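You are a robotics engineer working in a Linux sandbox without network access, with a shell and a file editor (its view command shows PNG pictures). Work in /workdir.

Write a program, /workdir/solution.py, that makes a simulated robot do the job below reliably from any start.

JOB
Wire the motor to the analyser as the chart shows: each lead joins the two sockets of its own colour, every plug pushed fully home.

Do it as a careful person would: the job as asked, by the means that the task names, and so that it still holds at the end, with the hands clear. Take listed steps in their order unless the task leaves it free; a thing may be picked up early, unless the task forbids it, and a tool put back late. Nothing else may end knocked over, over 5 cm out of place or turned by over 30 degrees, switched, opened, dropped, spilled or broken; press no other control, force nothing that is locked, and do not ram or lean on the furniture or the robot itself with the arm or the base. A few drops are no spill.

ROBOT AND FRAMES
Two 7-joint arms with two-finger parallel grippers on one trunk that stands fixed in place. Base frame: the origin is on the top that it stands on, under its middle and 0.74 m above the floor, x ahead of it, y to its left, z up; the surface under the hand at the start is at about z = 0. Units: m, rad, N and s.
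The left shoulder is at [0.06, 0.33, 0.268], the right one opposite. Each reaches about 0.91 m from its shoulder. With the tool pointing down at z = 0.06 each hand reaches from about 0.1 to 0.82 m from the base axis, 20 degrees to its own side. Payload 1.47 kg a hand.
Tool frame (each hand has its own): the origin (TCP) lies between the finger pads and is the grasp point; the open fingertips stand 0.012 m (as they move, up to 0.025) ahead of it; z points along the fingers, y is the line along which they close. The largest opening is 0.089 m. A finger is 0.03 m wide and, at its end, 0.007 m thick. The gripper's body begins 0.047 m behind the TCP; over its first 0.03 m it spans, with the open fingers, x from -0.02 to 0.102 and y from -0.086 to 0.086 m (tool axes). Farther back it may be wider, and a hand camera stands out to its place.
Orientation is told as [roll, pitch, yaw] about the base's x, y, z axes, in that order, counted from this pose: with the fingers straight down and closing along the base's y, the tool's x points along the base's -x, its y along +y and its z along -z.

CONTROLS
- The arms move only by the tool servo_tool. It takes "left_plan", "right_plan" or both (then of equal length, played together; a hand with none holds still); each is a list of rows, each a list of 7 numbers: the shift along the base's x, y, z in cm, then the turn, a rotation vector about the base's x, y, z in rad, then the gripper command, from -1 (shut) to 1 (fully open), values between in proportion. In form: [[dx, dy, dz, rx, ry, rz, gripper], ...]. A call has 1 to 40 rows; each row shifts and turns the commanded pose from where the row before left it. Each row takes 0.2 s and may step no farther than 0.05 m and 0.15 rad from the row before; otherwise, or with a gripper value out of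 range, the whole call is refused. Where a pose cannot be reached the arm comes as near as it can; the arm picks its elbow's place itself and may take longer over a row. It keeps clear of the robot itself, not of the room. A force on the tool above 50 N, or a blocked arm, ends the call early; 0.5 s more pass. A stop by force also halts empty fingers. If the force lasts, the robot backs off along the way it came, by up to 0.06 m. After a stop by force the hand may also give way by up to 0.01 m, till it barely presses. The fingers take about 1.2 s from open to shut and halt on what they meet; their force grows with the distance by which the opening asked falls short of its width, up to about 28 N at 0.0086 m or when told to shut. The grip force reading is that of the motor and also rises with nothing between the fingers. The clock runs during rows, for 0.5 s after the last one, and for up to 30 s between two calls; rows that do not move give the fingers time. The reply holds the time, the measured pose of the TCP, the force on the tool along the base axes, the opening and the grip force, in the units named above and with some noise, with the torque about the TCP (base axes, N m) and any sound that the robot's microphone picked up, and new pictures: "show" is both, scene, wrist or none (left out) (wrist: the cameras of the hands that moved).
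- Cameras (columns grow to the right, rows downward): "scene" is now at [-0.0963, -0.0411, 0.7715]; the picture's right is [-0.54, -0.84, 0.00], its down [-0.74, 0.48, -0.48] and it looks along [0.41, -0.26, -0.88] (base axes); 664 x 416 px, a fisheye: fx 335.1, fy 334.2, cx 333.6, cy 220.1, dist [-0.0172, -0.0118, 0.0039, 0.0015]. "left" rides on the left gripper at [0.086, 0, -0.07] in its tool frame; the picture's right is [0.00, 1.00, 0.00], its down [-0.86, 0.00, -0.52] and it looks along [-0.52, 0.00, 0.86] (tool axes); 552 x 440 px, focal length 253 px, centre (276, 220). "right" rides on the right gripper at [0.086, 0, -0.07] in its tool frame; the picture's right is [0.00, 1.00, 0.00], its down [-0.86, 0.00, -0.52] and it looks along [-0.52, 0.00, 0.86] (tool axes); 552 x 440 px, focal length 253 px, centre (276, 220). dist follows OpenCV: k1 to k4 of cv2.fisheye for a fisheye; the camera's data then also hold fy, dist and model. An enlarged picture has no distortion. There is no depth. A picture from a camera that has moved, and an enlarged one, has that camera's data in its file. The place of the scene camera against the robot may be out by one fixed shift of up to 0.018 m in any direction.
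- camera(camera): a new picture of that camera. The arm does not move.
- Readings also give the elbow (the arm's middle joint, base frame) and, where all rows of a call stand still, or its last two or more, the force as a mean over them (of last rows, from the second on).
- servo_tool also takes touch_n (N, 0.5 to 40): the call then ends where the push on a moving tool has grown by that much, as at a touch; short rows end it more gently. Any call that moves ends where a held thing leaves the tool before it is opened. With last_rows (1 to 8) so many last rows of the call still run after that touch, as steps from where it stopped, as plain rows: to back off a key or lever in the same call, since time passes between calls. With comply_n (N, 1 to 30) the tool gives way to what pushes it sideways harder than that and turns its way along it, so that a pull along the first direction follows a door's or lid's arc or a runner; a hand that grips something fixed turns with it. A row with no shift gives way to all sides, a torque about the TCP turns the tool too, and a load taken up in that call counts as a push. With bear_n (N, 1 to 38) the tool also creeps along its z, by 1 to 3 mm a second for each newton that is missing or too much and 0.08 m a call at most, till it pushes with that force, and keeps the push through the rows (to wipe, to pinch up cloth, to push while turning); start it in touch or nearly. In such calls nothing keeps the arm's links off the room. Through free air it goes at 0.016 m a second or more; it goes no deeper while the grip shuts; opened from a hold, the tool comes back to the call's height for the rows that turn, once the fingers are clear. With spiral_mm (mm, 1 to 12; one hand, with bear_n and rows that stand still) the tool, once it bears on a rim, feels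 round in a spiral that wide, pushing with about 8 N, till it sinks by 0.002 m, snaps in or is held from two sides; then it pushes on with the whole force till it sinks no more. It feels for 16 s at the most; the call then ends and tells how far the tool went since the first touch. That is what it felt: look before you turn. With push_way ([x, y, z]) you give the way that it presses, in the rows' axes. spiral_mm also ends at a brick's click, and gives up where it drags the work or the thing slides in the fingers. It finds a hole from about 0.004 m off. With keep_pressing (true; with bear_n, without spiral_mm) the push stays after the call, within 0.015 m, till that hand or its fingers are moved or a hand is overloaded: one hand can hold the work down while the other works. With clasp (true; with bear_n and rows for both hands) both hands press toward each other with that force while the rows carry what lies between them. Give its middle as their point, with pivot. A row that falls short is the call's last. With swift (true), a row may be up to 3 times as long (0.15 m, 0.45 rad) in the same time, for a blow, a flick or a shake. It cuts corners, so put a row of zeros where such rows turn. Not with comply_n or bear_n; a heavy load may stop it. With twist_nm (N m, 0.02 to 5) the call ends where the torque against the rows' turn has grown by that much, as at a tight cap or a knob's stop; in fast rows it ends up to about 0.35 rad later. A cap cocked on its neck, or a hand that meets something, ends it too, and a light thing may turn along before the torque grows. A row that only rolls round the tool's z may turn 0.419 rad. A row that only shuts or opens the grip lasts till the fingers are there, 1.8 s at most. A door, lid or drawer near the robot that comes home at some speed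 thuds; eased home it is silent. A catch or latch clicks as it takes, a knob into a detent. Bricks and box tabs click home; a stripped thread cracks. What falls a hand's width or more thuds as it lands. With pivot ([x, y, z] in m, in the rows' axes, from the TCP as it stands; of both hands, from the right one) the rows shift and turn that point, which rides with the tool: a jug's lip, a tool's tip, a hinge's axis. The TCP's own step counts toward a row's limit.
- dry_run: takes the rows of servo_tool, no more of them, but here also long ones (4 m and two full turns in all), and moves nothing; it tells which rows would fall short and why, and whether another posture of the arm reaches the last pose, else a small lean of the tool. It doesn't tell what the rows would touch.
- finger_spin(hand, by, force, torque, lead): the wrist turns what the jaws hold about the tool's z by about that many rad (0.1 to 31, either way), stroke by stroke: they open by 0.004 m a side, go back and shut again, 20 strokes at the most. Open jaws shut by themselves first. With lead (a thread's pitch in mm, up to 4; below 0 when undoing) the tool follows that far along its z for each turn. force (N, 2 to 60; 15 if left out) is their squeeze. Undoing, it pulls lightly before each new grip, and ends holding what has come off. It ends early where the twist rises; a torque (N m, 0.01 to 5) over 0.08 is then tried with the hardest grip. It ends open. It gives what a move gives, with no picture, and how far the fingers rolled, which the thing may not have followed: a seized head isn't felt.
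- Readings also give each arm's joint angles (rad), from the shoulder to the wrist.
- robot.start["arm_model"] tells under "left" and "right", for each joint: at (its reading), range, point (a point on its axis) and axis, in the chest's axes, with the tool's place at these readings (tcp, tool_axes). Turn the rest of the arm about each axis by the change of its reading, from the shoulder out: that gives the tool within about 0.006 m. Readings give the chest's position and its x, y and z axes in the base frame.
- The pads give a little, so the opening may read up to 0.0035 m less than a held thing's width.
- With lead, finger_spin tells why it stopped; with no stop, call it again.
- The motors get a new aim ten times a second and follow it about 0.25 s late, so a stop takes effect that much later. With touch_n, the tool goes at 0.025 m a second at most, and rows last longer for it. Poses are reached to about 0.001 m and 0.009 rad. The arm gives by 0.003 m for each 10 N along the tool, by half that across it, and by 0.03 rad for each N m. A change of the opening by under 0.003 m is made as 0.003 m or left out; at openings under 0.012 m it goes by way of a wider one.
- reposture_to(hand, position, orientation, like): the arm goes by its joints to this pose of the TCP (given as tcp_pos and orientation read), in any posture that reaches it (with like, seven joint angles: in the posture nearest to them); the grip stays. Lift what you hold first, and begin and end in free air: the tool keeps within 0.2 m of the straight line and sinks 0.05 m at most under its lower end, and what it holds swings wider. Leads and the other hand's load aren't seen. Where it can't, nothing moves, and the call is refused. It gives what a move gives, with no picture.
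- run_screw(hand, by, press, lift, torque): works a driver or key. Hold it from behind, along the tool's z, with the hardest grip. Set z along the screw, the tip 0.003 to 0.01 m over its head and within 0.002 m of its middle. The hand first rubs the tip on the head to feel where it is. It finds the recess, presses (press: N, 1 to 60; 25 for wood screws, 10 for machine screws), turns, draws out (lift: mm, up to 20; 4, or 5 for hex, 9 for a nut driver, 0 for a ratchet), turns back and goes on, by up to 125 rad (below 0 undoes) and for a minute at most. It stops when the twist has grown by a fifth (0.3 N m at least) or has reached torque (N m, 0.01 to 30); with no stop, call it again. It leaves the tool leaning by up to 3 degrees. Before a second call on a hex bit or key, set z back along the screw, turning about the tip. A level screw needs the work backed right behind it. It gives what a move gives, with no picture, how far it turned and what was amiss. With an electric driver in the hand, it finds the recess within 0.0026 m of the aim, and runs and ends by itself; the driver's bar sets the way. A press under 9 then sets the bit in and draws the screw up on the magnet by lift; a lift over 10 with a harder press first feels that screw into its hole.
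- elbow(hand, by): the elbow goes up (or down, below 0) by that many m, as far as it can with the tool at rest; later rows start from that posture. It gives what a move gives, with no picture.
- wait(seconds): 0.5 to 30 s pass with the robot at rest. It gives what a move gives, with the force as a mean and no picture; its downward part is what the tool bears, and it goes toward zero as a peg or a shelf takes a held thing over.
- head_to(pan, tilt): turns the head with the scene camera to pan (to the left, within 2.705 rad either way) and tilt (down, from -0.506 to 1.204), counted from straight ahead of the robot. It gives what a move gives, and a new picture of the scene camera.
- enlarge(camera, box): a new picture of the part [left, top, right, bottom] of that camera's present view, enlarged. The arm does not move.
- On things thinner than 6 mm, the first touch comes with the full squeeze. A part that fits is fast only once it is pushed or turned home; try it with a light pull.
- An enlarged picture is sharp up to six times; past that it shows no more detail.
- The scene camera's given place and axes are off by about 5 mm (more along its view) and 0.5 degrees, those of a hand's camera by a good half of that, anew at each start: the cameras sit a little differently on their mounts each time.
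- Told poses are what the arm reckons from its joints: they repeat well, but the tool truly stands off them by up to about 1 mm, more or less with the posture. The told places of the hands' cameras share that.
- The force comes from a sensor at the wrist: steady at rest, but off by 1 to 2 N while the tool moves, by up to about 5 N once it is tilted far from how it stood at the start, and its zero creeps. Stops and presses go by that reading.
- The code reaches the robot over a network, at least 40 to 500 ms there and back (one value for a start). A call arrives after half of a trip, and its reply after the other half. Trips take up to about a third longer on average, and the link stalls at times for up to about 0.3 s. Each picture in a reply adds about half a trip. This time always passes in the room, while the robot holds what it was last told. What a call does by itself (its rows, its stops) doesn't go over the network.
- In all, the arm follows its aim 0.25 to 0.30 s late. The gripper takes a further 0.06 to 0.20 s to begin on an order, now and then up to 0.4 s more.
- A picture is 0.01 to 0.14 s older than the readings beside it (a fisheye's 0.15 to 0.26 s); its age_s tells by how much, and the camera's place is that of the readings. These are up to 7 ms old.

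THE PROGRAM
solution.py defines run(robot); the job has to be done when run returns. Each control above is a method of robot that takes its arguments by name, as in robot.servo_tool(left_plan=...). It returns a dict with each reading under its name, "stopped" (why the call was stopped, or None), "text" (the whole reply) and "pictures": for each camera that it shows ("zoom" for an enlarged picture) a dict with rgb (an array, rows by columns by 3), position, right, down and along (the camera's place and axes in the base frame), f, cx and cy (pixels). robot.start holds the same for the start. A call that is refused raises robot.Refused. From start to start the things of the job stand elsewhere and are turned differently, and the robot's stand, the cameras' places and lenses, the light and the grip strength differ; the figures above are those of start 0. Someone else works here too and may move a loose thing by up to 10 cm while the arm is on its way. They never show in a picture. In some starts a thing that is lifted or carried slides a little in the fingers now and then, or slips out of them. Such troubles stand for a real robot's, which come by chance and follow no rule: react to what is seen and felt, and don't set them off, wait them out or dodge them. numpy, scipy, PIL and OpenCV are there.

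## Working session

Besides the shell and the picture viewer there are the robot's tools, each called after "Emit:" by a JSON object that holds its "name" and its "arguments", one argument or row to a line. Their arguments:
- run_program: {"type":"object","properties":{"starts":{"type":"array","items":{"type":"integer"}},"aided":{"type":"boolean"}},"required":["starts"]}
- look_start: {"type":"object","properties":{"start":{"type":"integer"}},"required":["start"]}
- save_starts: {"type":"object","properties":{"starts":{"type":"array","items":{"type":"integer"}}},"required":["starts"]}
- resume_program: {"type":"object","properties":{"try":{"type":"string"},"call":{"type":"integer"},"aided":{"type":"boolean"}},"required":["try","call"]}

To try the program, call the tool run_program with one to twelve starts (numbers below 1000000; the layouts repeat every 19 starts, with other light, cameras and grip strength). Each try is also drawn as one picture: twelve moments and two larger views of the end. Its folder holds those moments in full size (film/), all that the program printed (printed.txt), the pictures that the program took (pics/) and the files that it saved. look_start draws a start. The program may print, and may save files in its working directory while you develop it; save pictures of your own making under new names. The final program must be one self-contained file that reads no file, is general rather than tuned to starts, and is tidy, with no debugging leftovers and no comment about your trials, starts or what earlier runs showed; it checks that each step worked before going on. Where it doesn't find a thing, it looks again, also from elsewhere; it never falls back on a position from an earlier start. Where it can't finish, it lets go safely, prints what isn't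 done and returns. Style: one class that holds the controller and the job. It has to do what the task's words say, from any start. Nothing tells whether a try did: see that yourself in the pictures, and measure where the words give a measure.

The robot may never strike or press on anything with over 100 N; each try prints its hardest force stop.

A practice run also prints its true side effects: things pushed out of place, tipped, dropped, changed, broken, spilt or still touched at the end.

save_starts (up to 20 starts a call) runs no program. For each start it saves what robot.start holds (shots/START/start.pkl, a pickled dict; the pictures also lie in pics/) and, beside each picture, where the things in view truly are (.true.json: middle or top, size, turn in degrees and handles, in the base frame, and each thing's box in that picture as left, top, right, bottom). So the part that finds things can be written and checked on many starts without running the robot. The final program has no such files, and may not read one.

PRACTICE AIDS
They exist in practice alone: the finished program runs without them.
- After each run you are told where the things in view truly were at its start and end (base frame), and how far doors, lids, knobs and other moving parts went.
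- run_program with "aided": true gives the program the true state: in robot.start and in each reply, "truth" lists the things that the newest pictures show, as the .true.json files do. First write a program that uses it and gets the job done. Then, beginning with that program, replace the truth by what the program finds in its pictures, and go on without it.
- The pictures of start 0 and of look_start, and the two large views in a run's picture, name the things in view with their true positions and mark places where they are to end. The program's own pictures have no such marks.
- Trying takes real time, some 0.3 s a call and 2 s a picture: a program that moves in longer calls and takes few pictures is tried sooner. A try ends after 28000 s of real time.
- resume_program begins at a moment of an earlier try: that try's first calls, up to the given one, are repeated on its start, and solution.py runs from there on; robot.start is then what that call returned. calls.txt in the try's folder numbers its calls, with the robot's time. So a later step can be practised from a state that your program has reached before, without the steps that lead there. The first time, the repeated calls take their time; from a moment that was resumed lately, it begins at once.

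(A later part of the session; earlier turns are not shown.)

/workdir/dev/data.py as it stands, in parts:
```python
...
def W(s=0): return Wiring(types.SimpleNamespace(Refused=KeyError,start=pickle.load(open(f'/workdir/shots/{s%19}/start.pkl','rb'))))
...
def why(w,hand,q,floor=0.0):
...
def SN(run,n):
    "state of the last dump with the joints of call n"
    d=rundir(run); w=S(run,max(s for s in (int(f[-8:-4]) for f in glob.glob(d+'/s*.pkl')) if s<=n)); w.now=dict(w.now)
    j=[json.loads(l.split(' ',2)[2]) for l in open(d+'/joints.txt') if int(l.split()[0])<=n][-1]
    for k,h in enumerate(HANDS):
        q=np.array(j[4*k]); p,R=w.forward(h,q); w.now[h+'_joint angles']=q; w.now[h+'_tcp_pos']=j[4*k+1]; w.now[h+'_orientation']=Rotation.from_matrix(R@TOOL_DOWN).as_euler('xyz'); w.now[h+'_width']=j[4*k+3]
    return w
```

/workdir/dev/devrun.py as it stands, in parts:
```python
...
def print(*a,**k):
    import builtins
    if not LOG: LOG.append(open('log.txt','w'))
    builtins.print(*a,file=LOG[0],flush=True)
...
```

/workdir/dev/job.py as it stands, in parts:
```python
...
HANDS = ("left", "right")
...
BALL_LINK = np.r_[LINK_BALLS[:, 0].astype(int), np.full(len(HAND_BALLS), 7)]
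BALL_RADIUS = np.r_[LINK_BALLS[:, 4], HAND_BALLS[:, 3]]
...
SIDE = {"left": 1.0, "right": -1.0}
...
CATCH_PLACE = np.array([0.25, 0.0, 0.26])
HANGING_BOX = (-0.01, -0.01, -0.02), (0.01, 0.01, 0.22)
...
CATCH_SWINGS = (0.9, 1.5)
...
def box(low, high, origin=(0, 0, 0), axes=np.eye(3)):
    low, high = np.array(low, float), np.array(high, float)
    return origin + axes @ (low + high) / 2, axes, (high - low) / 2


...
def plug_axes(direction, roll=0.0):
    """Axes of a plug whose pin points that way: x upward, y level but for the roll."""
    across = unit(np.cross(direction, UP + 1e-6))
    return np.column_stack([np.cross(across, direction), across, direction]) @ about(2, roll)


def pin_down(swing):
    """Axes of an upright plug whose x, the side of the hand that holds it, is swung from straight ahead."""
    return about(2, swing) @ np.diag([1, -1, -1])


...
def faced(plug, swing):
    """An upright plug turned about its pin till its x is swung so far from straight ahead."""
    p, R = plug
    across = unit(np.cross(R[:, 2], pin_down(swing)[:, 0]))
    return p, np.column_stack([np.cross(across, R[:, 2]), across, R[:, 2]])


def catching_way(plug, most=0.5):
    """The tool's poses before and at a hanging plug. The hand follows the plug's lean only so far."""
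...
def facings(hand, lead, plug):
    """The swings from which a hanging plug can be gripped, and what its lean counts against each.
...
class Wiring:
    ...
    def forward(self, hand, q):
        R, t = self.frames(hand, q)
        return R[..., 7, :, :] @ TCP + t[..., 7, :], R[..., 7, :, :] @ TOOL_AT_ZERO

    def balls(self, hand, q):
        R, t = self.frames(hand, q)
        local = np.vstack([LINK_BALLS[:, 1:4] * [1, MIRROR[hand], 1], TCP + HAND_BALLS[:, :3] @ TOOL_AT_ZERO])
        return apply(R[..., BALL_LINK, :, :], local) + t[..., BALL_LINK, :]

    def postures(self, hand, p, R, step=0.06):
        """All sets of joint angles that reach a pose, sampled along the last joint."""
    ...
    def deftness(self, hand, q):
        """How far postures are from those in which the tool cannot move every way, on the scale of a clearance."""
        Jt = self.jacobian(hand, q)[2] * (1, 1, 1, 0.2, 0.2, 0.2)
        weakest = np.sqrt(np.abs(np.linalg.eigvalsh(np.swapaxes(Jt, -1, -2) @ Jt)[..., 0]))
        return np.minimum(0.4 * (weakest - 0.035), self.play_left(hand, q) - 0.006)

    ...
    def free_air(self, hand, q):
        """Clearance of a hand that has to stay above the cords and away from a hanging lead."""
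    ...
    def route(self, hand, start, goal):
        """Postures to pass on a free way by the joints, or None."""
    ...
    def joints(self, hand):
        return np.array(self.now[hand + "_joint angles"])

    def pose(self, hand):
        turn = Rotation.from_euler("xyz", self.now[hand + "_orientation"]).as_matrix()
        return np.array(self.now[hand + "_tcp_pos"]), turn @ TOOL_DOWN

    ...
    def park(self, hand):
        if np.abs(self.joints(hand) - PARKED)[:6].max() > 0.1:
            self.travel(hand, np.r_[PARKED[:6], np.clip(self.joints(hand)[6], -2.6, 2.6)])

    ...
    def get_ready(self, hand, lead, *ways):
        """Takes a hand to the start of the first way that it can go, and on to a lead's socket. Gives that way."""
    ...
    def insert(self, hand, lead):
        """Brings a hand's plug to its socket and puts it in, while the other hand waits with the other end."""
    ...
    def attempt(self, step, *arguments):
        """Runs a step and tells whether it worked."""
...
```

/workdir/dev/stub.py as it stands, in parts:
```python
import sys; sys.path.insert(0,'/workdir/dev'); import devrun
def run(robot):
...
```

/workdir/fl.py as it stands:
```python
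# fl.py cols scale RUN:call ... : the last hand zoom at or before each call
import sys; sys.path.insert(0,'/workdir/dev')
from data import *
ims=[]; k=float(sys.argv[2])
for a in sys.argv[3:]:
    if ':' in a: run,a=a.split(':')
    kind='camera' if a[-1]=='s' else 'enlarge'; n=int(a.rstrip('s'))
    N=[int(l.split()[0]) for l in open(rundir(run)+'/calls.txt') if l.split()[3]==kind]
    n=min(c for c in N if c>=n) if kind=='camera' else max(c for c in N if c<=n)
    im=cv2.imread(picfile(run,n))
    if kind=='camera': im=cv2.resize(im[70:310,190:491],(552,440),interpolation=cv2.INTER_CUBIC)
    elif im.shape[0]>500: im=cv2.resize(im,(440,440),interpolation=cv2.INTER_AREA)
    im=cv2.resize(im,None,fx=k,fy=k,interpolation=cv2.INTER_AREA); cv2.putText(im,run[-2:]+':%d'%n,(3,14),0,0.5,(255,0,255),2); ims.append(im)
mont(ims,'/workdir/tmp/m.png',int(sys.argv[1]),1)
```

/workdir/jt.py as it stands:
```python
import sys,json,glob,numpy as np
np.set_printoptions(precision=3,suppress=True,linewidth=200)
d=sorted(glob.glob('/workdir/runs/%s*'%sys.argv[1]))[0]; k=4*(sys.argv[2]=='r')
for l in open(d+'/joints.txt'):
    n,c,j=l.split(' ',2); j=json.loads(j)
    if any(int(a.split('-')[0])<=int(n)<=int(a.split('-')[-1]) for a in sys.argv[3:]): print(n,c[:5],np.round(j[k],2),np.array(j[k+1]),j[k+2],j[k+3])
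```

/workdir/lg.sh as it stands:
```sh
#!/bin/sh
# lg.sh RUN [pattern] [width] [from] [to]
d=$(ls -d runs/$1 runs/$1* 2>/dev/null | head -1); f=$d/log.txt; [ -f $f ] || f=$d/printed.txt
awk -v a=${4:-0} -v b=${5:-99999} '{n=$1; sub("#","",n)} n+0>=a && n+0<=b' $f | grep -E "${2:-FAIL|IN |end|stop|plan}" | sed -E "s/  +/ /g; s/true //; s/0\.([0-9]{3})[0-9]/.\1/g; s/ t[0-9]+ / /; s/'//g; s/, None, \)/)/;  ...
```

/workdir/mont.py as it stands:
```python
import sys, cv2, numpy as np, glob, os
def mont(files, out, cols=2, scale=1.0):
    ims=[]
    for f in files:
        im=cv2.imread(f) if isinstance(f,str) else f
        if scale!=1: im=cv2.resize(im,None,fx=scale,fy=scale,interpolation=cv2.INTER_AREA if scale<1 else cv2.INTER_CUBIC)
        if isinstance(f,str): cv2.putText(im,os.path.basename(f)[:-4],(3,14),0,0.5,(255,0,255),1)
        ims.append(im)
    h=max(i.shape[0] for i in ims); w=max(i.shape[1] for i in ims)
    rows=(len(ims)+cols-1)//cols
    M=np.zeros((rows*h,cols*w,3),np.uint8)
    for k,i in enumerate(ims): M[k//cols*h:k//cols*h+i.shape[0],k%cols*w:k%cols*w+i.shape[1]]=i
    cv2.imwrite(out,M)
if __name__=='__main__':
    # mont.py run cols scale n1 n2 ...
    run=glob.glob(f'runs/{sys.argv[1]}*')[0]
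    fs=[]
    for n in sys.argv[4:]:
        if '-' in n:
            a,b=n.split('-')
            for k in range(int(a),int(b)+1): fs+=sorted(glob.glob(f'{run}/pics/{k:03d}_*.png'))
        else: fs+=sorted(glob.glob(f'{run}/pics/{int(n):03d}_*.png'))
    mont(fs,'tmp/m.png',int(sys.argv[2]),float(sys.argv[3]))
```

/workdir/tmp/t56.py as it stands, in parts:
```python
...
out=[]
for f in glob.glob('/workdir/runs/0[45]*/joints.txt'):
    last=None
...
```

```bash
cd /workdir; for r in runs/05[78]*; do echo -n "$(basename $r): "; grep -E "stock" $r/log.txt | head -1 | cut -d' ' -f4-7 | tr '\n' ' '; grep -E " IN " $r/log.txt | sed -E "s/.*IN \('(...)[a-z]*', '(.).*/\1\2/" | tr '\n' ' '; echo; done; ./lg.sh 058_start90 "." 200 735 900 | grep -vE "peck|press|look" | cut -c1-180
```

```text
057_start74: bla2 yel2 blu2 ora2 blaa blam yela yelm blum blua oraa oram 
057_start75: bla2 yel2c blu2 ora2 blaa blam blua blum oraa oram yela yelm 
057_start76: bla2c yel2 blu2 ora2 yela yelm blua blum blaa blam oraa oram 
057_start77: bla2 yel2 blu2 ora2c blaa blam yela yelm blum blua oraa oram 
057_start78: bla2 yel2 blu2c ora2 blaa blam yela yelm oraa oram blua blum 
057_start79: bla2 yel2 blu2 ora2 blaa blam yelm yela blua blum oraa oram 
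057_start80: bla2 yel2 blu2 ora2 blam blaa yela yelm blum blua oram oraa blua blua blua 
057_start81: 
057_start82: bla2 yel2 blu2 ora2 blaa blam yela yelm blua blum oraa oram 
057_start83: bla2 yel2 blu2 ora2 blam blaa yelm yela blua blum oraa oram 
057_start84: bla2 yel2 blu2 ora2 blaa blam yelm yela blua blum oraa oram 
057_start85: bla2 yel2 blu2 ora2 blaa blam yelm yela blua blum oram oraa 
058_start103: bla2 yel2 blu2 ora2 blaa blam yelm yela blua blum oraa oram blam 
058_start107: bla2 yel2 blu2 ora2 blaa blam yela yelm blum blua oraa oram 
058_start80: bla2 yel2 blu2 ora2 blam blaa yela yelm blum blua oram oraa blua blua 
058_start81: bla2 yel2 blu2 ora2 blam blaa yelm yela blua blum oraa oram 
058_start86: bla2c yel2 blu2 ora2 yela yelm blum blua blam blaa oraa oram 
058_start87: bla2c yel2 blu2 ora2 yela yelm blua blum blam blaa blam blaa oraa oram 
058_start88: bla2 yel2 blu2 ora2 blaa blam yela yelm blum blua oraa oram 
058_start89: bla2c yel2 blu2 ora2 yela yelm blua blum blaa 
058_start90: bla2 yel2 blu2 ora2 blaa blam yela yelm blua blum oraa oram 
058_start91: bla2c yel2 blu2 ora2 yela yelm blua blum blam blaa oraa oram 
058_start92: bla2 yel2 blu2 ora2 blam blaa yela yelm blua blum oraa oram 
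058_start98: bla2 yel2 blu2 ora2 blaa blam yelm yela blua blum oraa oram 
#735 PICKED orange [3.14 0. 0.03] [(right, .012)]
#736 == orange
#751 hanging [-19. 26. 4.] tilt32 to42 x46 [0.89 0.86 0.86] | err [ 0.8 -2.4 -1.6] yaw135 tilt58
#752 turning 0.00 -> 0.40
#763 hanging [-11. 28. 4.] tilt30 to12 x22 [0.86 0.88 0.85] | err [ 1. -1.5 -0.5] yaw108 tilt59
 #764 stop: stopped (left hand): the arm was blocked (forearm on something outside); the commanded pose is now the measure
#764 FAIL stopped (left hand): the arm was blocked (forearm on something outside); the commanded pose is now the measured one [advance, catch, get_ready, travel, reposture]
#766 == orange
#779 hanging [-23. 15. 1.] tilt32 to75 x80 [0.88 0.87 0.76] | err [ 0.3 -1.3 -1.2] yaw170 tilt58
#780 turning -0.60 -> -1.70
#792 hanging [-13. -11. 1.] tilt31 to134 x139 [0.83 0.8 0.62] | err [ 0.2 -2. -1.4] yaw228 tilt59
#798 close [0. 0. 0.] [0.78] flat0.00 | err [ 0.2 -2. -1.4] yaw228 tilt59
#805 CAUGHT left w.012 [-11.0 0.0 30.8] b35.1 | err [ 0.3 -1. -0.2] yaw254 tilt89
#806 == orange
#820 HANDED right
#821 == orange
#834 hanging [12. -7. 20.] tilt29 to-85 x80 [0.79 0.61 0.57] | err [ 1.8 -2.2 1.6] yaw45 tilt59
#835 turning -0.60 -> -1.55
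#847 hanging [ -2. -13. 16.] tilt31 to-142 x25 [0.57 0.55 0.67] | err [ 1.7 -0.6 1.6] yaw-10 tilt58
#853 close [ 0. 0. -0.] [0.91] flat0.01 | err [ 1.7 -0.6 1.6] yaw-10 tilt58
#859 CAUGHT right w.012 [-11.3 0.0 30.7] b34.8 | err [ 1.3 -1.6 2. ] yaw-32 tilt88
#860 == orange
#873 touch 10 [ .322 -.009 0.248 ] [-0.5 -4.5 3.2]
#874 FAIL the left hand or its lead is caught [advance, insert, carry]
#876 == orange
#880 touch 10 [ .322 -0.01 .244] [-0.5 -4.4 2.8]
#881 FAIL the left hand or its lead is caught [advance, insert, carry]
#883 == orange
#898 HANDED right
#899 == orange
```

```bash
cd /workdir; grep -E "^ *(76[2-5]) " runs/058_start90/calls.txt | cut -c1-260; python3 jt.py 058_start90 l 761-765; python3 - <<'E'
import sys; sys.path.insert(0,'dev')
from data import *
w=SN('058_start90',764)
for h in HANDS: print(h,w.joints(h),why(w,h,w.joints(h)),w.pose(h)[0])
print(w.room[3:], w.rig[0])
b=w.balls('left',w.joints('left')); print(np.c_[BALL_LINK,b,BALL_RADIUS][10:25].round(3))
E
python3 fl.py 3 0.8 058_start90:764s 874s 881s
```

```text
762 1396.9 s servo_tool
763 1397.0 s enlarge
764 1399.9 s reposture_to
765 1400.1 s camera
761 servo [ 0.1  -0.89  0.17  2.53  0.74  1.5   1.55] [0.255 0.112 0.34 ] [0.3, -0.8, -0.2] 0.0888
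762 servo [ 0.1  -0.83  0.21  2.63  0.78  1.36  1.47] [0.269 0.109 0.29 ] [0.4, -0.8, -0.2] 0.0888
764 repos [ 0.39 -1.21  0.19  2.82  0.48  1.23  1.83] [0.229 0.135 0.278] [0.4, -0.7, -0.3] 0.0888
left [ 0.391 -1.213  0.19   2.819  0.483  1.225  1.829] ('wall4', np.float64(-0.020847852253477336)) [0.2293 0.1352 0.2784]
right [ 0.574 -0.372  0.15   1.349  0.326  1.913  2.838] ('q7', np.float64(0.026449500000000018)) [ 0.2299 -0.05    0.6006]
[(array([1.872, 0.   , 0.5  ]), array([[ 1., -0.,  0.],
       [ 0.,  1.,  0.],
       [ 0.,  0.,  1.]]), array([1.128, 2.   , 1.5  ])), (array([0.   , 1.768, 0.5  ]), array([[ 1., -0.,  0.],
       [ 0.,  1.,  0.],
       [ 0.,  0.,  1.]]), array([2.   , 1.232, 1.5  ])), (array([0.5766, 0.0166, 0.1148]), array([[ 0.9353,  0.0349,  0.3521],
       [-0.0327,  0.9994, -0.0123],
       [-0.3523,  0.    ,  0.9359]]), array([0.05  , 0.21  , 0.1415]))] [ 0.2819 -0.044   0.    ]
[[ 2.    -0.104  0.398  0.335  0.05 ]
 [ 3.    -0.144  0.411  0.366  0.052]
 [ 3.    -0.181  0.419  0.419  0.054]
 [ 4.    -0.148  0.485  0.432  0.052]
 [ 4.    -0.103  0.456  0.467  0.05 ]
 [ 4.    -0.062  0.422  0.503  0.052]
 [ 4.    -0.074  0.363  0.492  0.048]
 [ 5.    -0.025  0.328  0.488  0.044]
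 [ 5.     0.024  0.315  0.483  0.046]
 [ 5.     0.088  0.321  0.47   0.04 ]
 [ 5.     0.146  0.303  0.465  0.044]
 [ 6.     0.124  0.256  0.481  0.046]
 [ 6.     0.19   0.237  0.517  0.046]
 [ 6.     0.187  0.223  0.473  0.048]
 [ 6.     0.204  0.202  0.435  0.043]]
```

View /workdir/tmp/m.png

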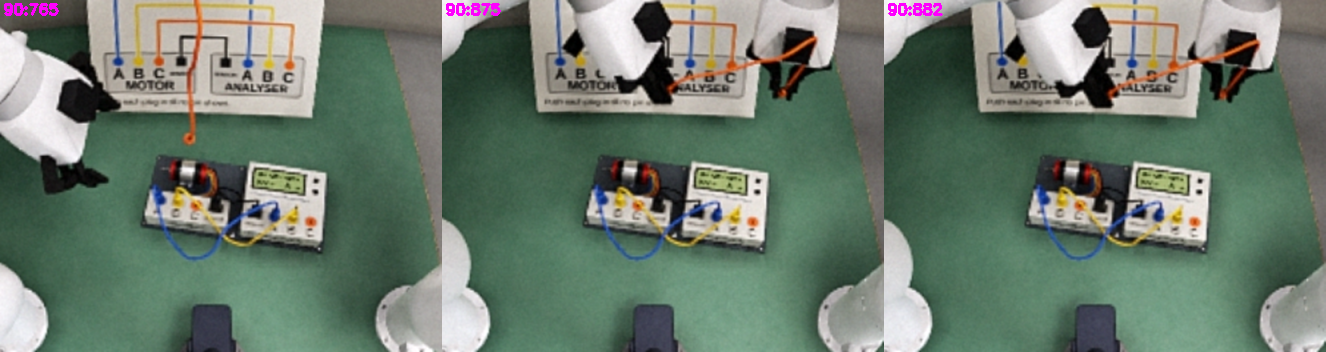

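```bash
cd /workdir; ls runs/058_start90 | grep -vE "^[sv][0-9]{4}"; head -3 runs/058_start90/calls.txt; cat dev/parts/45_survey.py; cat runs/058_start90/printed.txt | head
```

```text
calls.txt
film
film.png
joints.txt
log.txt
pics
printed.txt
solution.py
1 1.4 s reposture_to
2 3.2 s reposture_to
3 4.6 s head_to

    # ------------------------------------------------------------------ the bench

    def find_room(self, view):
        """Takes the table's left and far edges for walls, and finds the chart's foot."""
        grid = level_grid((0.4, 0.05, 0), (0.6, 0.75), 0.004)
        green = paint(sample(view, grid), "green")
        top = cv2.morphologyEx(np.uint8(green > 0.5), cv2.MORPH_OPEN, np.ones((5, 5)))
        _, labels, stats, _ = cv2.connectedComponentsWithStats(top)
        points = grid[(labels > 0) & (stats[labels, cv2.CC_STAT_AREA] > 0.1 * top.sum())][:, :2]
        yaw = np.radians((cv2.minAreaRect(points.astype(np.float32))[2] + 45) % 90 - 45)
        axes = about(2, yaw)
        high = np.percentile(points @ axes[:2, :2], 99.7, axis=0)
        self.room = [box(*corners) for corners in POST_BOXES]
        self.room += [box((high[0], -2, -1), (3, 2, 2), axes=axes), box((-2, high[1], -1), (2, 3, 2), axes=axes)]
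        w = CHART_HALF
        foot = stencil(0.004, (-0.02, 0.016, -w - 0.025, w + 0.025, -1), (0, 0.016, -w, w, 1))
        score, yaws = search(paint(sample(view, grid), "white") - green, foot, np.radians(np.arange(-40, 41, 2)))
        cell = np.unravel_index(score.argmax(), score.shape)
        if score[cell] < 0.9:
            raise RuntimeError("the chart is not seen")
        board = about(2, yaws[cell]) @ about(1, CHART_LEAN)
        self.room.append(box((0, -w, 0), (0.1, w, CHART_LENGTH), grid[cell], board))

    def find_rig(self, view):
        """Finds the rig anew by its white blocks and coloured rings."""
        grid = level_grid((0.32, 0, FACE), (0.3, 0.42), 0.003)
        colours = sample(view, grid)
        blocks = stencil(0.003, (-0.07, 0.07, -0.155, 0.155, -1),
                         (-0.06, -0.02, 0.014, 0.142, 1), (-0.06, 0.058, -0.142, -0.012, 1))
        rings = stencil(0.003, (ROW - 0.016, ROW + 0.016, -0.14, 0.14, -1),
                        *((ROW - 0.007, ROW + 0.007, y - 0.007, y + 0.007, 1) for y in sum(ROUND_SOCKETS.values(), ())))
        best = -np.inf
        for yaw in np.radians(np.arange(-45, 46, 2.5)):
            score = search(paint(colours, "white"), blocks, [yaw])[0] + search(paint(colours, "vivid"), rings, [yaw])[0]
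            if score.max() > best:
                best, pose = score.max(), (grid[np.unravel_index(score.argmax(), score.shape)] - FACE * UP, about(2, yaw))
        if best < 0.6:
            raise RuntimeError("the rig is not seen")
        return pose

    def fit_rig(self, views, rig, reaches=NEAR):
        """The rig's pose fitted to views, and the best share of its marks that a view shows in place."""
        parts = rig_parts()
        x, shares = fit(lambda x: [(view, parts, nudged(rig, x)) for view in views],
                        [0.005, 0.005, 0.001, 0.002, 0.002, 0.02], reaches)
        return nudged(rig, x), max(shares)

    def calibrate(self, hand):
        """Finds how a hand's camera sits on its mount, from two views of the rig that are free of glare."""
        origin, axes = self.rig
        found = []
        for turn in np.pi * np.array([0, 1, 0.5, -0.5, 0.75, -0.75]):
            row, yaw = origin + axes @ (ROW, 0, FACE), heading(axes[:, 0]) + turn
            if sum(share > 0.4 for _, _, share in found) < 2 and any(self.look_from(hand, row, yaw, far) for far in (0.27, 0.33)):
                view = self.zoom(hand, origin + FACE * UP, 0.45)
                found.append((view, *self.fit_rig([view], self.find_rig(view), ROUGH)))
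        self.park(hand)
        found = [find for find in found if find[2] > 0.15]
        if not found:
            raise RuntimeError("the %s hand gets no view of the rig" % hand)
        views, poses, _ = zip(*found)
        rig, parts = (np.mean([p for p, _ in poses], 0) * (1, 1, 0), about(2, heading(poses[0][1][:, 0]))), rig_parts()

        def arrange(x):
            p, R = nudged(rig, np.r_[x[:2], 0, 0, 0, x[2]])
            return [(corrected(view, x[3:9]), parts, (p + slack, R)) for view, slack in zip(views, x[9:].reshape(-1, 3))]

        x, shares = fit(arrange, [0.01, 0.01, 0.05] + [0.003] * 3 + [0.005] * 3 + [0.0005] * 3 * len(views), ROUGH)
        if sum(shares) < 0.6 * sum(share for _, _, share in found):
            raise RuntimeError("the %s hand's views of the rig disagree" % hand)
        self.mount_error[hand] += x[3:9]
        self.rig = nudged(rig, np.r_[x[:2], 0, 0, 0, x[2]])
        return [corrected(view, x[3:9]) for view in views]

    def overview(self, x=0.24):
        """Enlarged views of the left and the right half of the bench."""
        for hand in HANDS:
            self.park(hand)
        return [self.zoom("scene", np.array([x, y, 0]), 0.5) for y in (0.21, -0.21)]

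    def survey(self):
        """Clears the view, finds the bench, sets the cameras right and reads the sockets' colours."""
        side = max((self.balls("left", self.joints("left"))[:, 1] + BALL_RADIUS).max(), 0.47) + 0.025
        self.room = self.room[:len(POST_BOXES)] + [box((-2, side, -1), (2, 3, 2))]
        for hand in HANDS:
            self.park(hand)
        self.now = self.robot.head_to(pan=0, tilt=1.15)
        whole = self.see("scene")
        self.find_room(whole)
        self.rig = self.find_rig(whole)
        close = [view for hand in HANDS for view in self.calibrate(hand)]
        whole, halves, parts = self.see("scene"), self.overview(), rig_parts()
        offset = np.r_[self.rig[0] - self.find_rig(whole)[0], 0, 0, 0]
        x, shares = fit(lambda x: [(corrected(view, offset + x), parts, self.rig) for view in halves],
                        [0.01] * 3 + [0.009] * 3, ROUGH)
        if np.linalg.norm(offset) > 0.04 or max(shares) < 0.2:
            raise RuntimeError("the rig has moved")
        self.mount_error["scene"] += offset + x
        self.find_room(corrected(whole, offset + x))
        self.read_sockets(close + [corrected(view, offset + x) for view in halves])

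    def read_sockets(self, views):
        origin, axes = self.rig
        for block, places in ROUND_SOCKETS.items():
            rings = np.array([solid((FACE, (ROW, y) + 0.0065 * circle(16))) for y in places]) @ axes.T + origin
            seen = {lead: sum(paint(sample(view, rings), lead).mean(1) for view in views) for lead in PHASES}
            order = max(permutations(PHASES), key=lambda order: sum(seen[lead][k] for k, lead in enumerate(order)))
            if sum(seen[lead][k] > 0.2 for k, lead in enumerate(order)) < 2:
                raise RuntimeError("the sockets' colours are not seen")
            self.sockets.update({(lead, block): y for lead, y in zip(order, places)})
            self.sockets["black", block] = FLAT_SOCKETS[block]
```

```bash
cd /workdir; cat > t1.py <<'E'
import sys; sys.path.insert(0,'dev')
from data import *
w=SN('058_start90',763); hand='left'; lead='orange'
t,h=np.radians([30,12]); d=np.array([np.sin(t)*np.cos(h),np.sin(t)*np.sin(h),-np.cos(t)])
plug=(CATCH_PLACE+(-0.011,0.028,0.004),plug_axes(d))
w.dangling=[box(*HANGING_BOX,plug[0])]
swings, costs = facings(hand, lead, plug)
swings = swings[np.argsort(costs + np.abs(swings - np.mean(CATCH_SWINGS)))]
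swings = [*swings[:5], np.clip(swings[0], 0.85, 1.7)]
easy = catching_way((CATCH_PLACE, pin_down(SIDE[hand] * 1.3)))[1]
def tr(hand,goal):
    print('from',w.joints(hand).round(2),'goal',goal.round(2),w.forward(hand,goal)[0],why(w,hand,goal),w.route(hand,w.joints(hand),goal))
w.travel=tr
w.get_ready(hand, lead, *([*catching_way(faced(plug, SIDE[hand] * swing), most), easy] for swing in swings for most in (0.5, 0.25, 0.1)))
E
python3 t1.py
```

```text
from [ 0.1  -0.83  0.21  2.63  0.78  1.36  1.47] goal [ 0.21 -1.77  0.37  2.98  0.76  1.3   1.75] [0.2157 0.1351 0.2995] ('q4', np.float64(0.0212071779199734)) [array([ 0.2062, -1.7684,  0.3745,  2.9777,  0.7617,  1.3038,  1.7457])]
```

```bash
cd /workdir; cat > t2.py <<'E'
import sys,glob,json,numpy as np
sys.path.insert(0,'dev')
Q=[];Sv=[]
for f in glob.glob('runs/0[45]*/joints.txt'):
    prev=None
    for l in open(f):
        n,k,j=l.split(' ',2); j=json.loads(j)
        if prev is not None:
            for h in (0,4):
                if np.abs(np.subtract(j[h],prev[h])).max()>0.02: (Q if k=='reposture_to' else Sv).append((*j[h],h,int(n),f[5:18]))
        prev=j
A=np.array([q[:7] for q in Q],float); B=np.array([q[:7] for q in Sv],float)
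print(len(A),np.percentile(A,[0,0.1,1,99,99.9,100],axis=0).round(2)); print(len(B),np.percentile(B,[0,0.1,1,99,99.9,100],axis=0).round(2))
for q in sorted(Q,key=lambda q:-q[3])[:12]: print(q)
from data import *
print(W(0).limits['left'].T)
E
python3 t2.py; grep -l "blocked (" runs/*/log.txt
```

```text
2773 [[-1.4  -1.84 -2.82  0.87 -2.35 -1.43 -2.93]
 [-1.03 -1.64 -2.65  0.99 -1.79 -0.96 -2.84]
 [-0.25 -1.29 -1.86  1.23 -0.63  0.82 -2.48]
 [ 2.3   0.73  0.62  2.92  1.02  2.01  2.73]
 [ 2.84  1.44  1.36  3.04  1.66  2.27  2.79]
 [ 2.88  1.68  1.45  3.06  2.88  2.48  2.83]]
13605 [[-1.66 -1.71 -2.88  0.91 -3.06 -1.65 -2.93]
 [-1.52 -1.54 -2.76  1.04 -2.75 -1.39 -2.89]
 [-0.55 -1.2  -1.99  1.23 -0.8   0.57 -2.54]
 [ 2.47  0.83  1.09  2.94  1.08  2.06  2.74]
 [ 2.76  1.48  2.01  3.03  2.36  2.26  2.88]
 [ 3.06  1.75  2.17  3.11  2.88  2.41  2.97]]
(-0.126, -1.086, 0.131, 3.06, 1.251, 1.37, 0.942, 4, 354, '047_start57/j')
(2.468, 1.272, -1.763, 3.042, 1.22, 1.621, 2.761, 0, 259, '055_start69/j')
(2.463, 1.304, -1.752, 3.04, 1.23, 1.649, 2.752, 0, 258, '055_start69/j')
(-0.316, -1.546, 0.201, 3.037, 1.065, 1.772, 1.555, 0, 630, '050_start67/j')
(0.719, -1.194, -0.424, 3.014, 0.555, 0.695, 0.925, 4, 1255, '058_start80/j')
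(2.883, 1.534, -2.82, 3.009, -1.995, -1.372, -1.171, 0, 441, '050_start64/j')
(2.882, 1.546, -2.819, 2.995, -2.004, -1.375, -1.162, 0, 336, '050_start64/j')
(0.143, -1.593, 0.262, 2.988, 0.911, 1.421, 1.847, 0, 520, '050_start67/j')
(1.096, -1.25, -0.976, 2.986, 0.086, 0.742, 1.878, 4, 288, '054_start66/j')
(0.131, -1.593, 0.246, 2.983, 0.901, 1.435, 1.843, 0, 481, '050_start67/j')
(0.131, -1.571, 0.248, 2.981, 0.908, 1.429, 1.841, 0, 591, '050_start67/j')
(0.283, -1.246, -0.23, 2.979, 0.817, 1.066, 0.749, 4, 710, '048_start62/j')
[[-3.0543 -2.0246 -3.0543 -0.0524 -3.0543 -1.6581 -3.0543]
 [ 3.0543  2.0595  3.0543  3.1591  3.0543  3.1067  3.0543]]
runs/043_start41/log.txt
runs/058_start90/log.txt
```

```bash
cd /workdir; cat > dev/exp1.py <<'E'
import sys; sys.path.insert(0,'/workdir/dev')
from job import *
def go(robot):
    w=Wiring(robot); w.room=w.room+[box((-2,0.5,-1),(2,3,2)),box((0.5,-2,-1),(3,2,0.3))]
    for h in HANDS: w.park(h)
    rng=np.random.default_rng(int(robot.start['right_tcp_pos'][0]*1e4)); hand='right'; out=open('dev.txt','w')
    rep=robot.reposture_to
    class R:
        Refused=robot.Refused
        def reposture_to(s,**a):
            q0=w.joints(hand)
            try: o=rep(**a)
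            except robot.Refused as e:
                print('REF',np.round(a['like'],2).tolist(),q0.round(2).tolist(),str(e)[:80],file=out,flush=True); raise
            q=np.array(o[hand+'_joint angles']); print('%.3f'%np.abs(q-a['like']).max(),np.round(a['like'],2).tolist(),q.round(2).tolist(),q0.round(2).tolist(),o['stopped'],file=out,flush=True); return o
    w.robot=R()
    n=0
    while n<30:
        t,h=rng.uniform(0,0.7),rng.uniform(0,6.28); d=np.array([np.sin(t)*np.cos(h),np.sin(t)*np.sin(h),-np.cos(t)])
        plug=(CATCH_PLACE+rng.normal(0,0.02,3),plug_axes(d))
        pose=catching_way(faced(plug,SIDE[hand]*rng.uniform(0.8,1.7)))[0]
        P=w.postures(hand,*pose); P=P[(w.free_air(hand,P)>0)&(w.deftness(hand,P)>0)&(np.abs(P-w.joints(hand))[:,:6].max(1)<2.2)]
        if not len(P): continue
        q=P[rng.integers(len(P))]; n+=1
        w.attempt(w.travel,hand,q)
E
cat > solution.py <<'E'
import sys; sys.path.insert(0,'/workdir/dev'); import exp1
def run(robot): exp1.go(robot)
E
```

```text
(no output)
```

Emit:
{"name": "run_program", "arguments": {
  "starts": [0,1,13,19,20,21],
  "aided": true
}}

```text
start 0: the program ran to its end; ended at 99 s after 46 calls; force stops 0; side effects: none; picture: runs/059_start0/film.png
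truly, at the start (base frame, m): blue phase lead middle [0.315, -0.233, 0.004]; blue phase plug middle [0.255, -0.146, 0.006], turned 81.0 degrees; blue phase plug middle [0.248, -0.187, 0.006], turned 81.0 degrees; yellow phase lead middle [0.308, 0.246, 0.003]; yellow phase plug middle [0.211, 0.294, 0.006], turned 75.0 degrees; yellow phase plug middle [0.2, 0.253, 0.006], turned 75.0 degrees; orange phase lead middle [0.301, 0.138, 0.003]; orange phase plug middle [0.194, 0.155, 0.006], turned 92.0 degrees; orange phase plug middle [0.196, 0.113, 0.006], turned 92.0 degrees; sensor lead middle [0.254, -0.234, 0.003]; sensor plug middle [0.152, -0.196, 0.006], turned 102.0 degrees; sensor plug middle [0.161, -0.238, 0.006], turned 102.0 degrees; wiring chart middle [0.613, -0.073, 0.133], turned -101.0 degrees; motor test rig middle [0.375, -0.053, 0.027], turned -91.0 degrees
truly, at the end (base frame, m): blue phase lead middle [0.315, -0.233, 0.004]; blue phase plug middle [0.248, -0.187, 0.006], turned 81.0 degrees; yellow phase lead middle [0.308, 0.246, 0.003]; yellow phase plug middle [0.211, 0.294, 0.006], turned 75.0 degrees; yellow phase plug middle [0.2, 0.253, 0.006], turned 75.0 degrees; orange phase lead middle [0.301, 0.138, 0.003]; orange phase plug middle [0.194, 0.155, 0.006], turned 92.0 degrees; orange phase plug middle [0.196, 0.113, 0.006], turned 92.0 degrees; sensor lead middle [0.254, -0.234, 0.003]; sensor plug middle [0.152, -0.196, 0.006], turned 102.0 degrees; sensor plug middle [0.161, -0.238, 0.006], turned 102.0 degrees; motor test rig middle [0.375, -0.053, 0.027], turned -91.0 degrees; wiring chart middle [0.613, -0.073, 0.133], turned -101.0 degrees
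setback: it found no way there; nothing moved

start 1: the program ran to its end; ended at 81 s after 39 calls; force stops 0; side effects: none; picture: runs/059_start1/film.png
truly, at the start (base frame, m): blue phase lead middle [0.3, -0.241, 0.003]; blue phase plug middle [0.193, -0.224, 0.006], turned 92.0 degrees; blue phase plug middle [0.195, -0.266, 0.006], turned 92.0 degrees; yellow phase lead middle [0.217, 0.189, 0.008]; yellow phase plug middle [0.109, 0.165, 0.006], turned 123.0 degrees; yellow phase plug middle [0.132, 0.13, 0.006], turned 123.0 degrees; orange phase lead middle [0.308, 0.182, 0.003]; orange phase plug middle [0.206, 0.218, 0.006], turned 82.0 degrees; orange phase plug middle [0.2, 0.177, 0.006], turned 82.0 degrees; sensor lead middle [0.301, -0.387, 0.003]; sensor plug middle [0.204, -0.344, 0.006], turned 77.0 degrees; sensor plug middle [0.195, -0.385, 0.006], turned 77.0 degrees; wiring chart middle [0.56, -0.043, 0.133], turned -92.0 degrees; motor test rig middle [0.341, -0.043, 0.027], turned -89.0 degrees
truly, at the end (base frame, m): blue phase lead middle [0.3, -0.241, 0.003]; blue phase plug middle [0.193, -0.224, 0.006], turned 92.0 degrees; blue phase plug middle [0.195, -0.266, 0.006], turned 92.0 degrees; yellow phase lead middle [0.217, 0.189, 0.008]; yellow phase plug middle [0.109, 0.165, 0.006], turned 123.0 degrees; yellow phase plug middle [0.132, 0.13, 0.006], turned 123.0 degrees; orange phase lead middle [0.308, 0.182, 0.003]; orange phase plug middle [0.206, 0.218, 0.006], turned 82.0 degrees; orange phase plug middle [0.2, 0.177, 0.006], turned 82.0 degrees; sensor lead middle [0.301, -0.387, 0.003]; sensor plug middle [0.204, -0.344, 0.006], turned 77.0 degrees; sensor plug middle [0.195, -0.385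, 0.006], turned 77.0 degrees; motor test rig middle [0.341, -0.043, 0.027], turned -89.0 degrees; wiring chart middle [0.56, -0.043, 0.133], turned -92.0 degrees

start 13: the program ran to its end; ended at 84 s after 37 calls; force stops 0; side effects: none; picture: runs/059_start13/film.png
truly, at the start (base frame, m): blue phase lead middle [0.265, -0.204, 0.005]; blue phase plug middle [0.156, -0.189, 0.006], turned 112.0 degrees; blue phase plug middle [0.171, -0.228, 0.006], turned 112.0 degrees; yellow phase lead middle [0.298, 0.301, 0.003]; yellow phase plug middle [0.193, 0.276, 0.006], turned 114.0 degrees; yellow phase plug middle [0.21, 0.238, 0.006], turned 114.0 degrees; orange phase lead middle [0.336, 0.165, 0.003]; orange phase plug middle [0.228, 0.169, 0.006], turned 99.0 degrees; orange phase plug middle [0.235, 0.127, 0.006], turned 99.0 degrees; sensor lead middle [0.269, -0.254, 0.003]; sensor plug middle [0.169, -0.288, 0.006], turned 120.0 degrees; sensor plug middle [0.189, -0.324, 0.006], turned 120.0 degrees; motor test rig middle [0.39, -0.04, 0.027], turned -83.0 degrees; wiring chart middle [0.641, -0.013, 0.133], turned -96.0 degrees
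truly, at the end (base frame, m): blue phase lead middle [0.265, -0.204, 0.005]; blue phase plug middle [0.156, -0.189, 0.006], turned 112.0 degrees; blue phase plug middle [0.171, -0.228, 0.006], turned 112.0 degrees; yellow phase lead middle [0.298, 0.301, 0.003]; yellow phase plug middle [0.193, 0.276, 0.006], turned 114.0 degrees; yellow phase plug middle [0.21, 0.238, 0.006], turned 114.0 degrees; orange phase lead middle [0.336, 0.165, 0.003]; orange phase plug middle [0.228, 0.169, 0.006], turned 99.0 degrees; orange phase plug middle [0.235, 0.127, 0.006], turned 99.0 degrees; sensor lead middle [0.269, -0.254, 0.003]; sensor plug middle [0.169, -0.288, 0.006], turned 120.0 degrees; sensor plug middle [0.189, -0.324, 0.006], turned 120.0 degrees; motor test rig middle [0.39, -0.04, 0.027], turned -83.0 degrees

start 19: the program ran to its end; ended at 66 s after 34 calls; force stops 0; side effects: none; picture: runs/059_start19/film.png
truly, at the start (base frame, m): blue phase lead middle [0.315, -0.232, 0.004]; blue phase plug middle [0.255, -0.146, 0.006], turned 81.0 degrees; blue phase plug middle [0.248, -0.187, 0.006], turned 81.0 degrees; yellow phase lead middle [0.308, 0.246, 0.003]; yellow phase plug middle [0.211, 0.294, 0.006], turned 75.0 degrees; yellow phase plug middle [0.2, 0.253, 0.006], turned 75.0 degrees; orange phase lead middle [0.301, 0.138, 0.003]; orange phase plug middle [0.194, 0.155, 0.006], turned 92.0 degrees; orange phase plug middle [0.196, 0.113, 0.006], turned 92.0 degrees; sensor lead middle [0.254, -0.234, 0.003]; sensor plug middle [0.153, -0.196, 0.006], turned 102.0 degrees; sensor plug middle [0.161, -0.237, 0.006], turned 102.0 degrees; motor test rig middle [0.375, -0.053, 0.027], turned -91.0 degrees;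 wiring chart middle [0.613, -0.073, 0.133], turned -101.0 degrees
truly, at the end (base frame, m): blue phase lead middle [0.315, -0.232, 0.004]; blue phase plug middle [0.255, -0.146, 0.006], turned 81.0 degrees; blue phase plug middle [0.248, -0.187, 0.006], turned 81.0 degrees; yellow phase lead middle [0.308, 0.246, 0.003]; yellow phase plug middle [0.211, 0.294, 0.006], turned 75.0 degrees; yellow phase plug middle [0.2, 0.253, 0.006], turned 75.0 degrees; orange phase lead middle [0.301, 0.138, 0.003]; orange phase plug middle [0.194, 0.155, 0.006], turned 92.0 degrees; orange phase plug middle [0.196, 0.113, 0.006], turned 92.0 degrees; sensor lead middle [0.254, -0.234, 0.003]; sensor plug middle [0.153, -0.196, 0.006], turned 102.0 degrees; sensor plug middle [0.161, -0.237, 0.006], turned 102.0 degrees; motor test rig middle [0.375, -0.053, 0.027], turned -91.0 degrees; wiring chart middle [0.613, -0.073, 0.133], turned -101.0 degrees

start 20: the program ran to its end; ended at 83 s after 38 calls; force stops 0; side effects: none; picture: runs/059_start20/film.png
truly, at the start (base frame, m): blue phase lead middle [0.3, -0.241, 0.003]; blue phase plug middle [0.193, -0.224, 0.006], turned 92.0 degrees; blue phase plug middle [0.195, -0.266, 0.006], turned 92.0 degrees; yellow phase lead middle [0.217, 0.189, 0.008]; yellow phase plug middle [0.109, 0.165, 0.006], turned 123.0 degrees; yellow phase plug middle [0.132, 0.13, 0.006], turned 123.0 degrees; orange phase lead middle [0.308, 0.182, 0.003]; orange phase plug middle [0.206, 0.218, 0.006], turned 82.0 degrees; orange phase plug middle [0.2, 0.177, 0.006], turned 82.0 degrees; sensor lead middle [0.301, -0.387, 0.003]; sensor plug middle [0.204, -0.344, 0.006], turned 77.0 degrees; sensor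 plug middle [0.195, -0.385, 0.006], turned 77.0 degrees; wiring chart middle [0.56, -0.043, 0.133], turned -92.0 degrees; motor test rig middle [0.341, -0.043, 0.027], turned -89.0 degrees
truly, at the end (base frame, m): blue phase lead middle [0.3, -0.241, 0.003]; blue phase plug middle [0.193, -0.224, 0.006], turned 92.0 degrees; blue phase plug middle [0.195, -0.266, 0.006], turned 92.0 degrees; yellow phase lead middle [0.217, 0.189, 0.008]; yellow phase plug middle [0.109, 0.165, 0.006], turned 123.0 degrees; yellow phase plug middle [0.132, 0.13, 0.006], turned 123.0 degrees; orange phase lead middle [0.308, 0.182, 0.003]; orange phase plug middle [0.206, 0.218, 0.006], turned 82.0 degrees; orange phase plug middle [0.2, 0.177, 0.006], turned 82.0 degrees; sensor lead middle [0.301, -0.387, 0.003]; sensor plug middle [0.204, -0.344, 0.006], turned 77.0 degrees; sensor plug middle [0.195, -0.385, 0.006], turned 77.0 degrees; motor test rig middle [0.341, -0.043, 0.027], turned -89.0 degrees; wiring chart middle [0.56, -0.043, 0.133], turned -92.0 degrees

start 21: the program ran to its end; ended at 98 s after 41 calls; force stops 0; side effects: none; picture: runs/059_start21/film.png
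truly, at the start (base frame, m): blue phase lead middle [0.403, -0.207, 0.003]; blue phase plug middle [0.295, -0.226, 0.006], turned 115.0 degrees; blue phase plug middle [0.312, -0.264, 0.006], turned 115.0 degrees; yellow phase lead middle [0.296, 0.229, 0.003]; yellow phase plug middle [0.191, 0.257, 0.006], turned 86.0 degrees; yellow phase plug middle [0.188, 0.215, 0.006], turned 86.0 degrees; orange phase lead middle [0.28, 0.147, 0.003]; orange phase plug middle [0.175, 0.139, 0.006], turned 99.0 degrees; orange phase plug middle [0.182, 0.098, 0.006], turned 99.0 degrees; sensor lead middle [0.45, -0.344, 0.003]; sensor plug middle [0.357, -0.356, 0.006], turned 125.0 degrees; sensor plug middle [0.381, -0.39, 0.006], turned 125.0 degrees; wiring chart middle [0.595, -0.127, 0.133], turned -90.0 degrees; motor test rig middle [0.346, -0.025, 0.027], turned -81.0 degrees
truly, at the end (base frame, m): blue phase lead middle [0.403, -0.207, 0.003]; blue phase plug middle [0.295, -0.226, 0.006], turned 115.0 degrees; blue phase plug middle [0.312, -0.264, 0.006], turned 115.0 degrees; yellow phase lead middle [0.296, 0.229, 0.003]; yellow phase plug middle [0.191, 0.257, 0.006], turned 86.0 degrees; yellow phase plug middle [0.188, 0.215, 0.006], turned 86.0 degrees; orange phase lead middle [0.28, 0.147, 0.003]; orange phase plug middle [0.175, 0.139, 0.006], turned 99.0 degrees; orange phase plug middle [0.182, 0.098, 0.006], turned 99.0 degrees; sensor lead middle [0.45, -0.344, 0.003]; sensor plug middle [0.357, -0.356, 0.006], turned 125.0 degrees; sensor plug middle [0.381, -0.39, 0.006], turned 125.0 degrees; motor test rig middle [0.346, -0.025, 0.027], turned -81.0 degrees; wiring chart middle [0.595, -0.127, 0.133], turned -90.0 degrees
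```

```bash
cd /workdir; cat runs/059*/dev.txt | wc -l; cat runs/059*/dev.txt | grep -v REF | sort -r | head -12 | cut -c1-170; cat runs/059*/dev.txt | grep REF | cut -c1-170;  cat runs/059*/dev.txt | grep -v REF | awk '{print $1}' | sort -n | awk '{a[NR]=$1} END{print a[int(NR/2)],a[int(NR*0.9)]}'; cat runs/059*/dev.txt | grep -v REF | python3 -c "
import sys,re
R=[(float(l.split()[0]),eval(re.findall(r'\[.*?\]',l)[0])) for l in sys.stdin]
for r in sorted(R,key=lambda r:r[1][1])[:14]: print(r)"
```

```text
221
0.541 [1.34, 1.62, -2.29, 1.93, 1.04, 3.02, 0.43] [1.73, 1.09, -2.05, 2.05, 1.06, 2.48, 0.93] [1.65, -0.21, -2.4, 1.89, 0.62, 2.68, -0.29] None
0.496 [2.36, -1.92, -0.75, 2.35, -0.92, 1.82, 2.89] [1.92, -1.43, -0.94, 2.42, -0.56, 1.4, 2.5] [1.51, -1.34, -0.62, 2.62, -0.47, 1.27, 2.9] None
0.454 [1.61, -1.83, -0.49, 3.05, -0.9, 1.26, 2.89] [1.18, -1.67, -0.3, 3.1, -0.44, 0.96, 2.54] [1.83, -0.75, -1.12, 2.15, -0.01, 1.47, 2.26] None
0.309 [2.15, -1.75, -1.03, 2.16, -0.6, 1.73, 2.83] [1.98, -1.44, -1.15, 2.19, -0.39, 1.57, 2.58] [2.01, -1.31, -0.97, 2.32, -0.47, 1.46, 2.79] None
0.259 [-1.14, 1.9, 1.99, 2.48, 2.42, -1.11, -0.17] [-1.22, 1.67, 1.87, 2.44, 2.62, -0.98, -0.43] [-0.9, 1.69, 1.98, 2.2, 2.44, -1.11, -0.84] None
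0.174 [2.85, -0.07, -2.36, 1.97, -2.64, -1.19, -1.67] [2.69, -0.09, -2.19, 1.97, -2.66, -1.19, -1.65] [1.7, -0.45, -0.86, 2.29, -2.06, -0.03, -1.35] None
0.156 [0.57, -0.04, 0.43, 2.41, -1.26, -0.85, -1.49] [0.73, -0.04, 0.28, 2.41, -1.27, -0.84, -1.49] [0.62, -0.22, 0.18, 2.42, -1.73, -0.89, -1.52] None
0.149 [2.91, -0.29, -2.46, 1.82, -2.63, -1.46, -1.67] [2.8, -0.33, -2.31, 1.8, -2.67, -1.44, -1.62] [1.52, 0.29, -1.46, 2.09, -2.31, -1.53, -2.34] None
0.140 [-2.19, 0.26, 2.59, 2.15, 0.44, 1.44, 1.15] [-2.05, 0.28, 2.47, 2.15, 0.41, 1.42, 1.18] [-1.05, -0.26, 1.66, 1.96, 0.3, 1.95, -0.1] None
0.138 [2.84, 0.28, -2.55, 2.19, -2.38, -1.17, -1.73] [2.7, 0.3, -2.44, 2.19, -2.34, -1.2, -1.77] [2.6, 0.47, -2.55, 2.44, -2.28, -1.41, -2.02] None
0.135 [2.53, 0.13, -2.27, 2.19, -2.37, -1.06, -2.39] [2.39, 0.16, -2.15, 2.19, -2.34, -1.08, -2.42] [1.26, -0.16, -0.89, 2.13, -2.55, -1.16, -1.63] None
0.132 [2.93, 0.45, -2.66, 2.61, 1.22, 1.45, 0.55] [2.8, 0.48, -2.54, 2.61, 1.25, 1.51, 0.52] [2.56, 0.27, -1.92, 2.16, 0.56, 1.43, 0.43] None
REF [0.53, 0.13, 0.69, 2.4, -0.79, -0.82, -1.47] [0.72, -0.56, -0.34, 2.43, -2.68, -0.97, -1.57] it found no way there; nothing moved
REF [0.53, 0.13, 0.69, 2.4, -0.79, -0.82, -1.47] [0.62, -0.22, 0.18, 2.42, -1.73, -0.89, -1.52] it found no way there; nothing moved
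REF [0.53, 0.13, 0.69, 2.4, -0.79, -0.82, -1.47] [0.73, -0.04, 0.28, 2.41, -1.27, -0.84, -1.49] it found no way there; nothing moved
0.046 0.101
(0.496, [2.36, -1.92, -0.75, 2.35, -0.92, 1.82, 2.89])
(0.018, [0.06, -1.85, 0.34, 3.02, 0.95, 1.45, 1.33])
(0.454, [1.61, -1.83, -0.49, 3.05, -0.9, 1.26, 2.89])
(0.309, [2.15, -1.75, -1.03, 2.16, -0.6, 1.73, 2.83])
(0.048, [2.26, -1.75, -0.93, 2.38, 2.35, -1.27, 0.37])
(0.065, [2.22, -1.74, -0.5, 2.77, -0.98, 1.69, -2.81])
(0.015, [0.01, -1.69, 0.34, 3.02, 1.07, 1.45, 1.51])
(0.103, [1.79, -1.63, -0.7, 2.83, -1.03, 1.27, 2.83])
(0.106, [1.57, -1.61, -1.31, 2.73, -0.39, 1.04, 2.47])
(0.02, [1.55, -1.59, -0.93, 2.87, -0.68, 1.12, 2.89])
(0.1, [1.32, -1.58, -1.22, 2.97, -0.62, 0.8, 2.11])
(0.101, [1.25, -1.55, -0.81, 3.0, -0.62, 0.89, 2.65])
(0.081, [1.4, -1.55, -0.14, 2.97, -0.63, 1.1, 2.83])
(0.027, [1.67, -1.53, -0.98, 2.66, -0.74, 1.13, 2.05])
```

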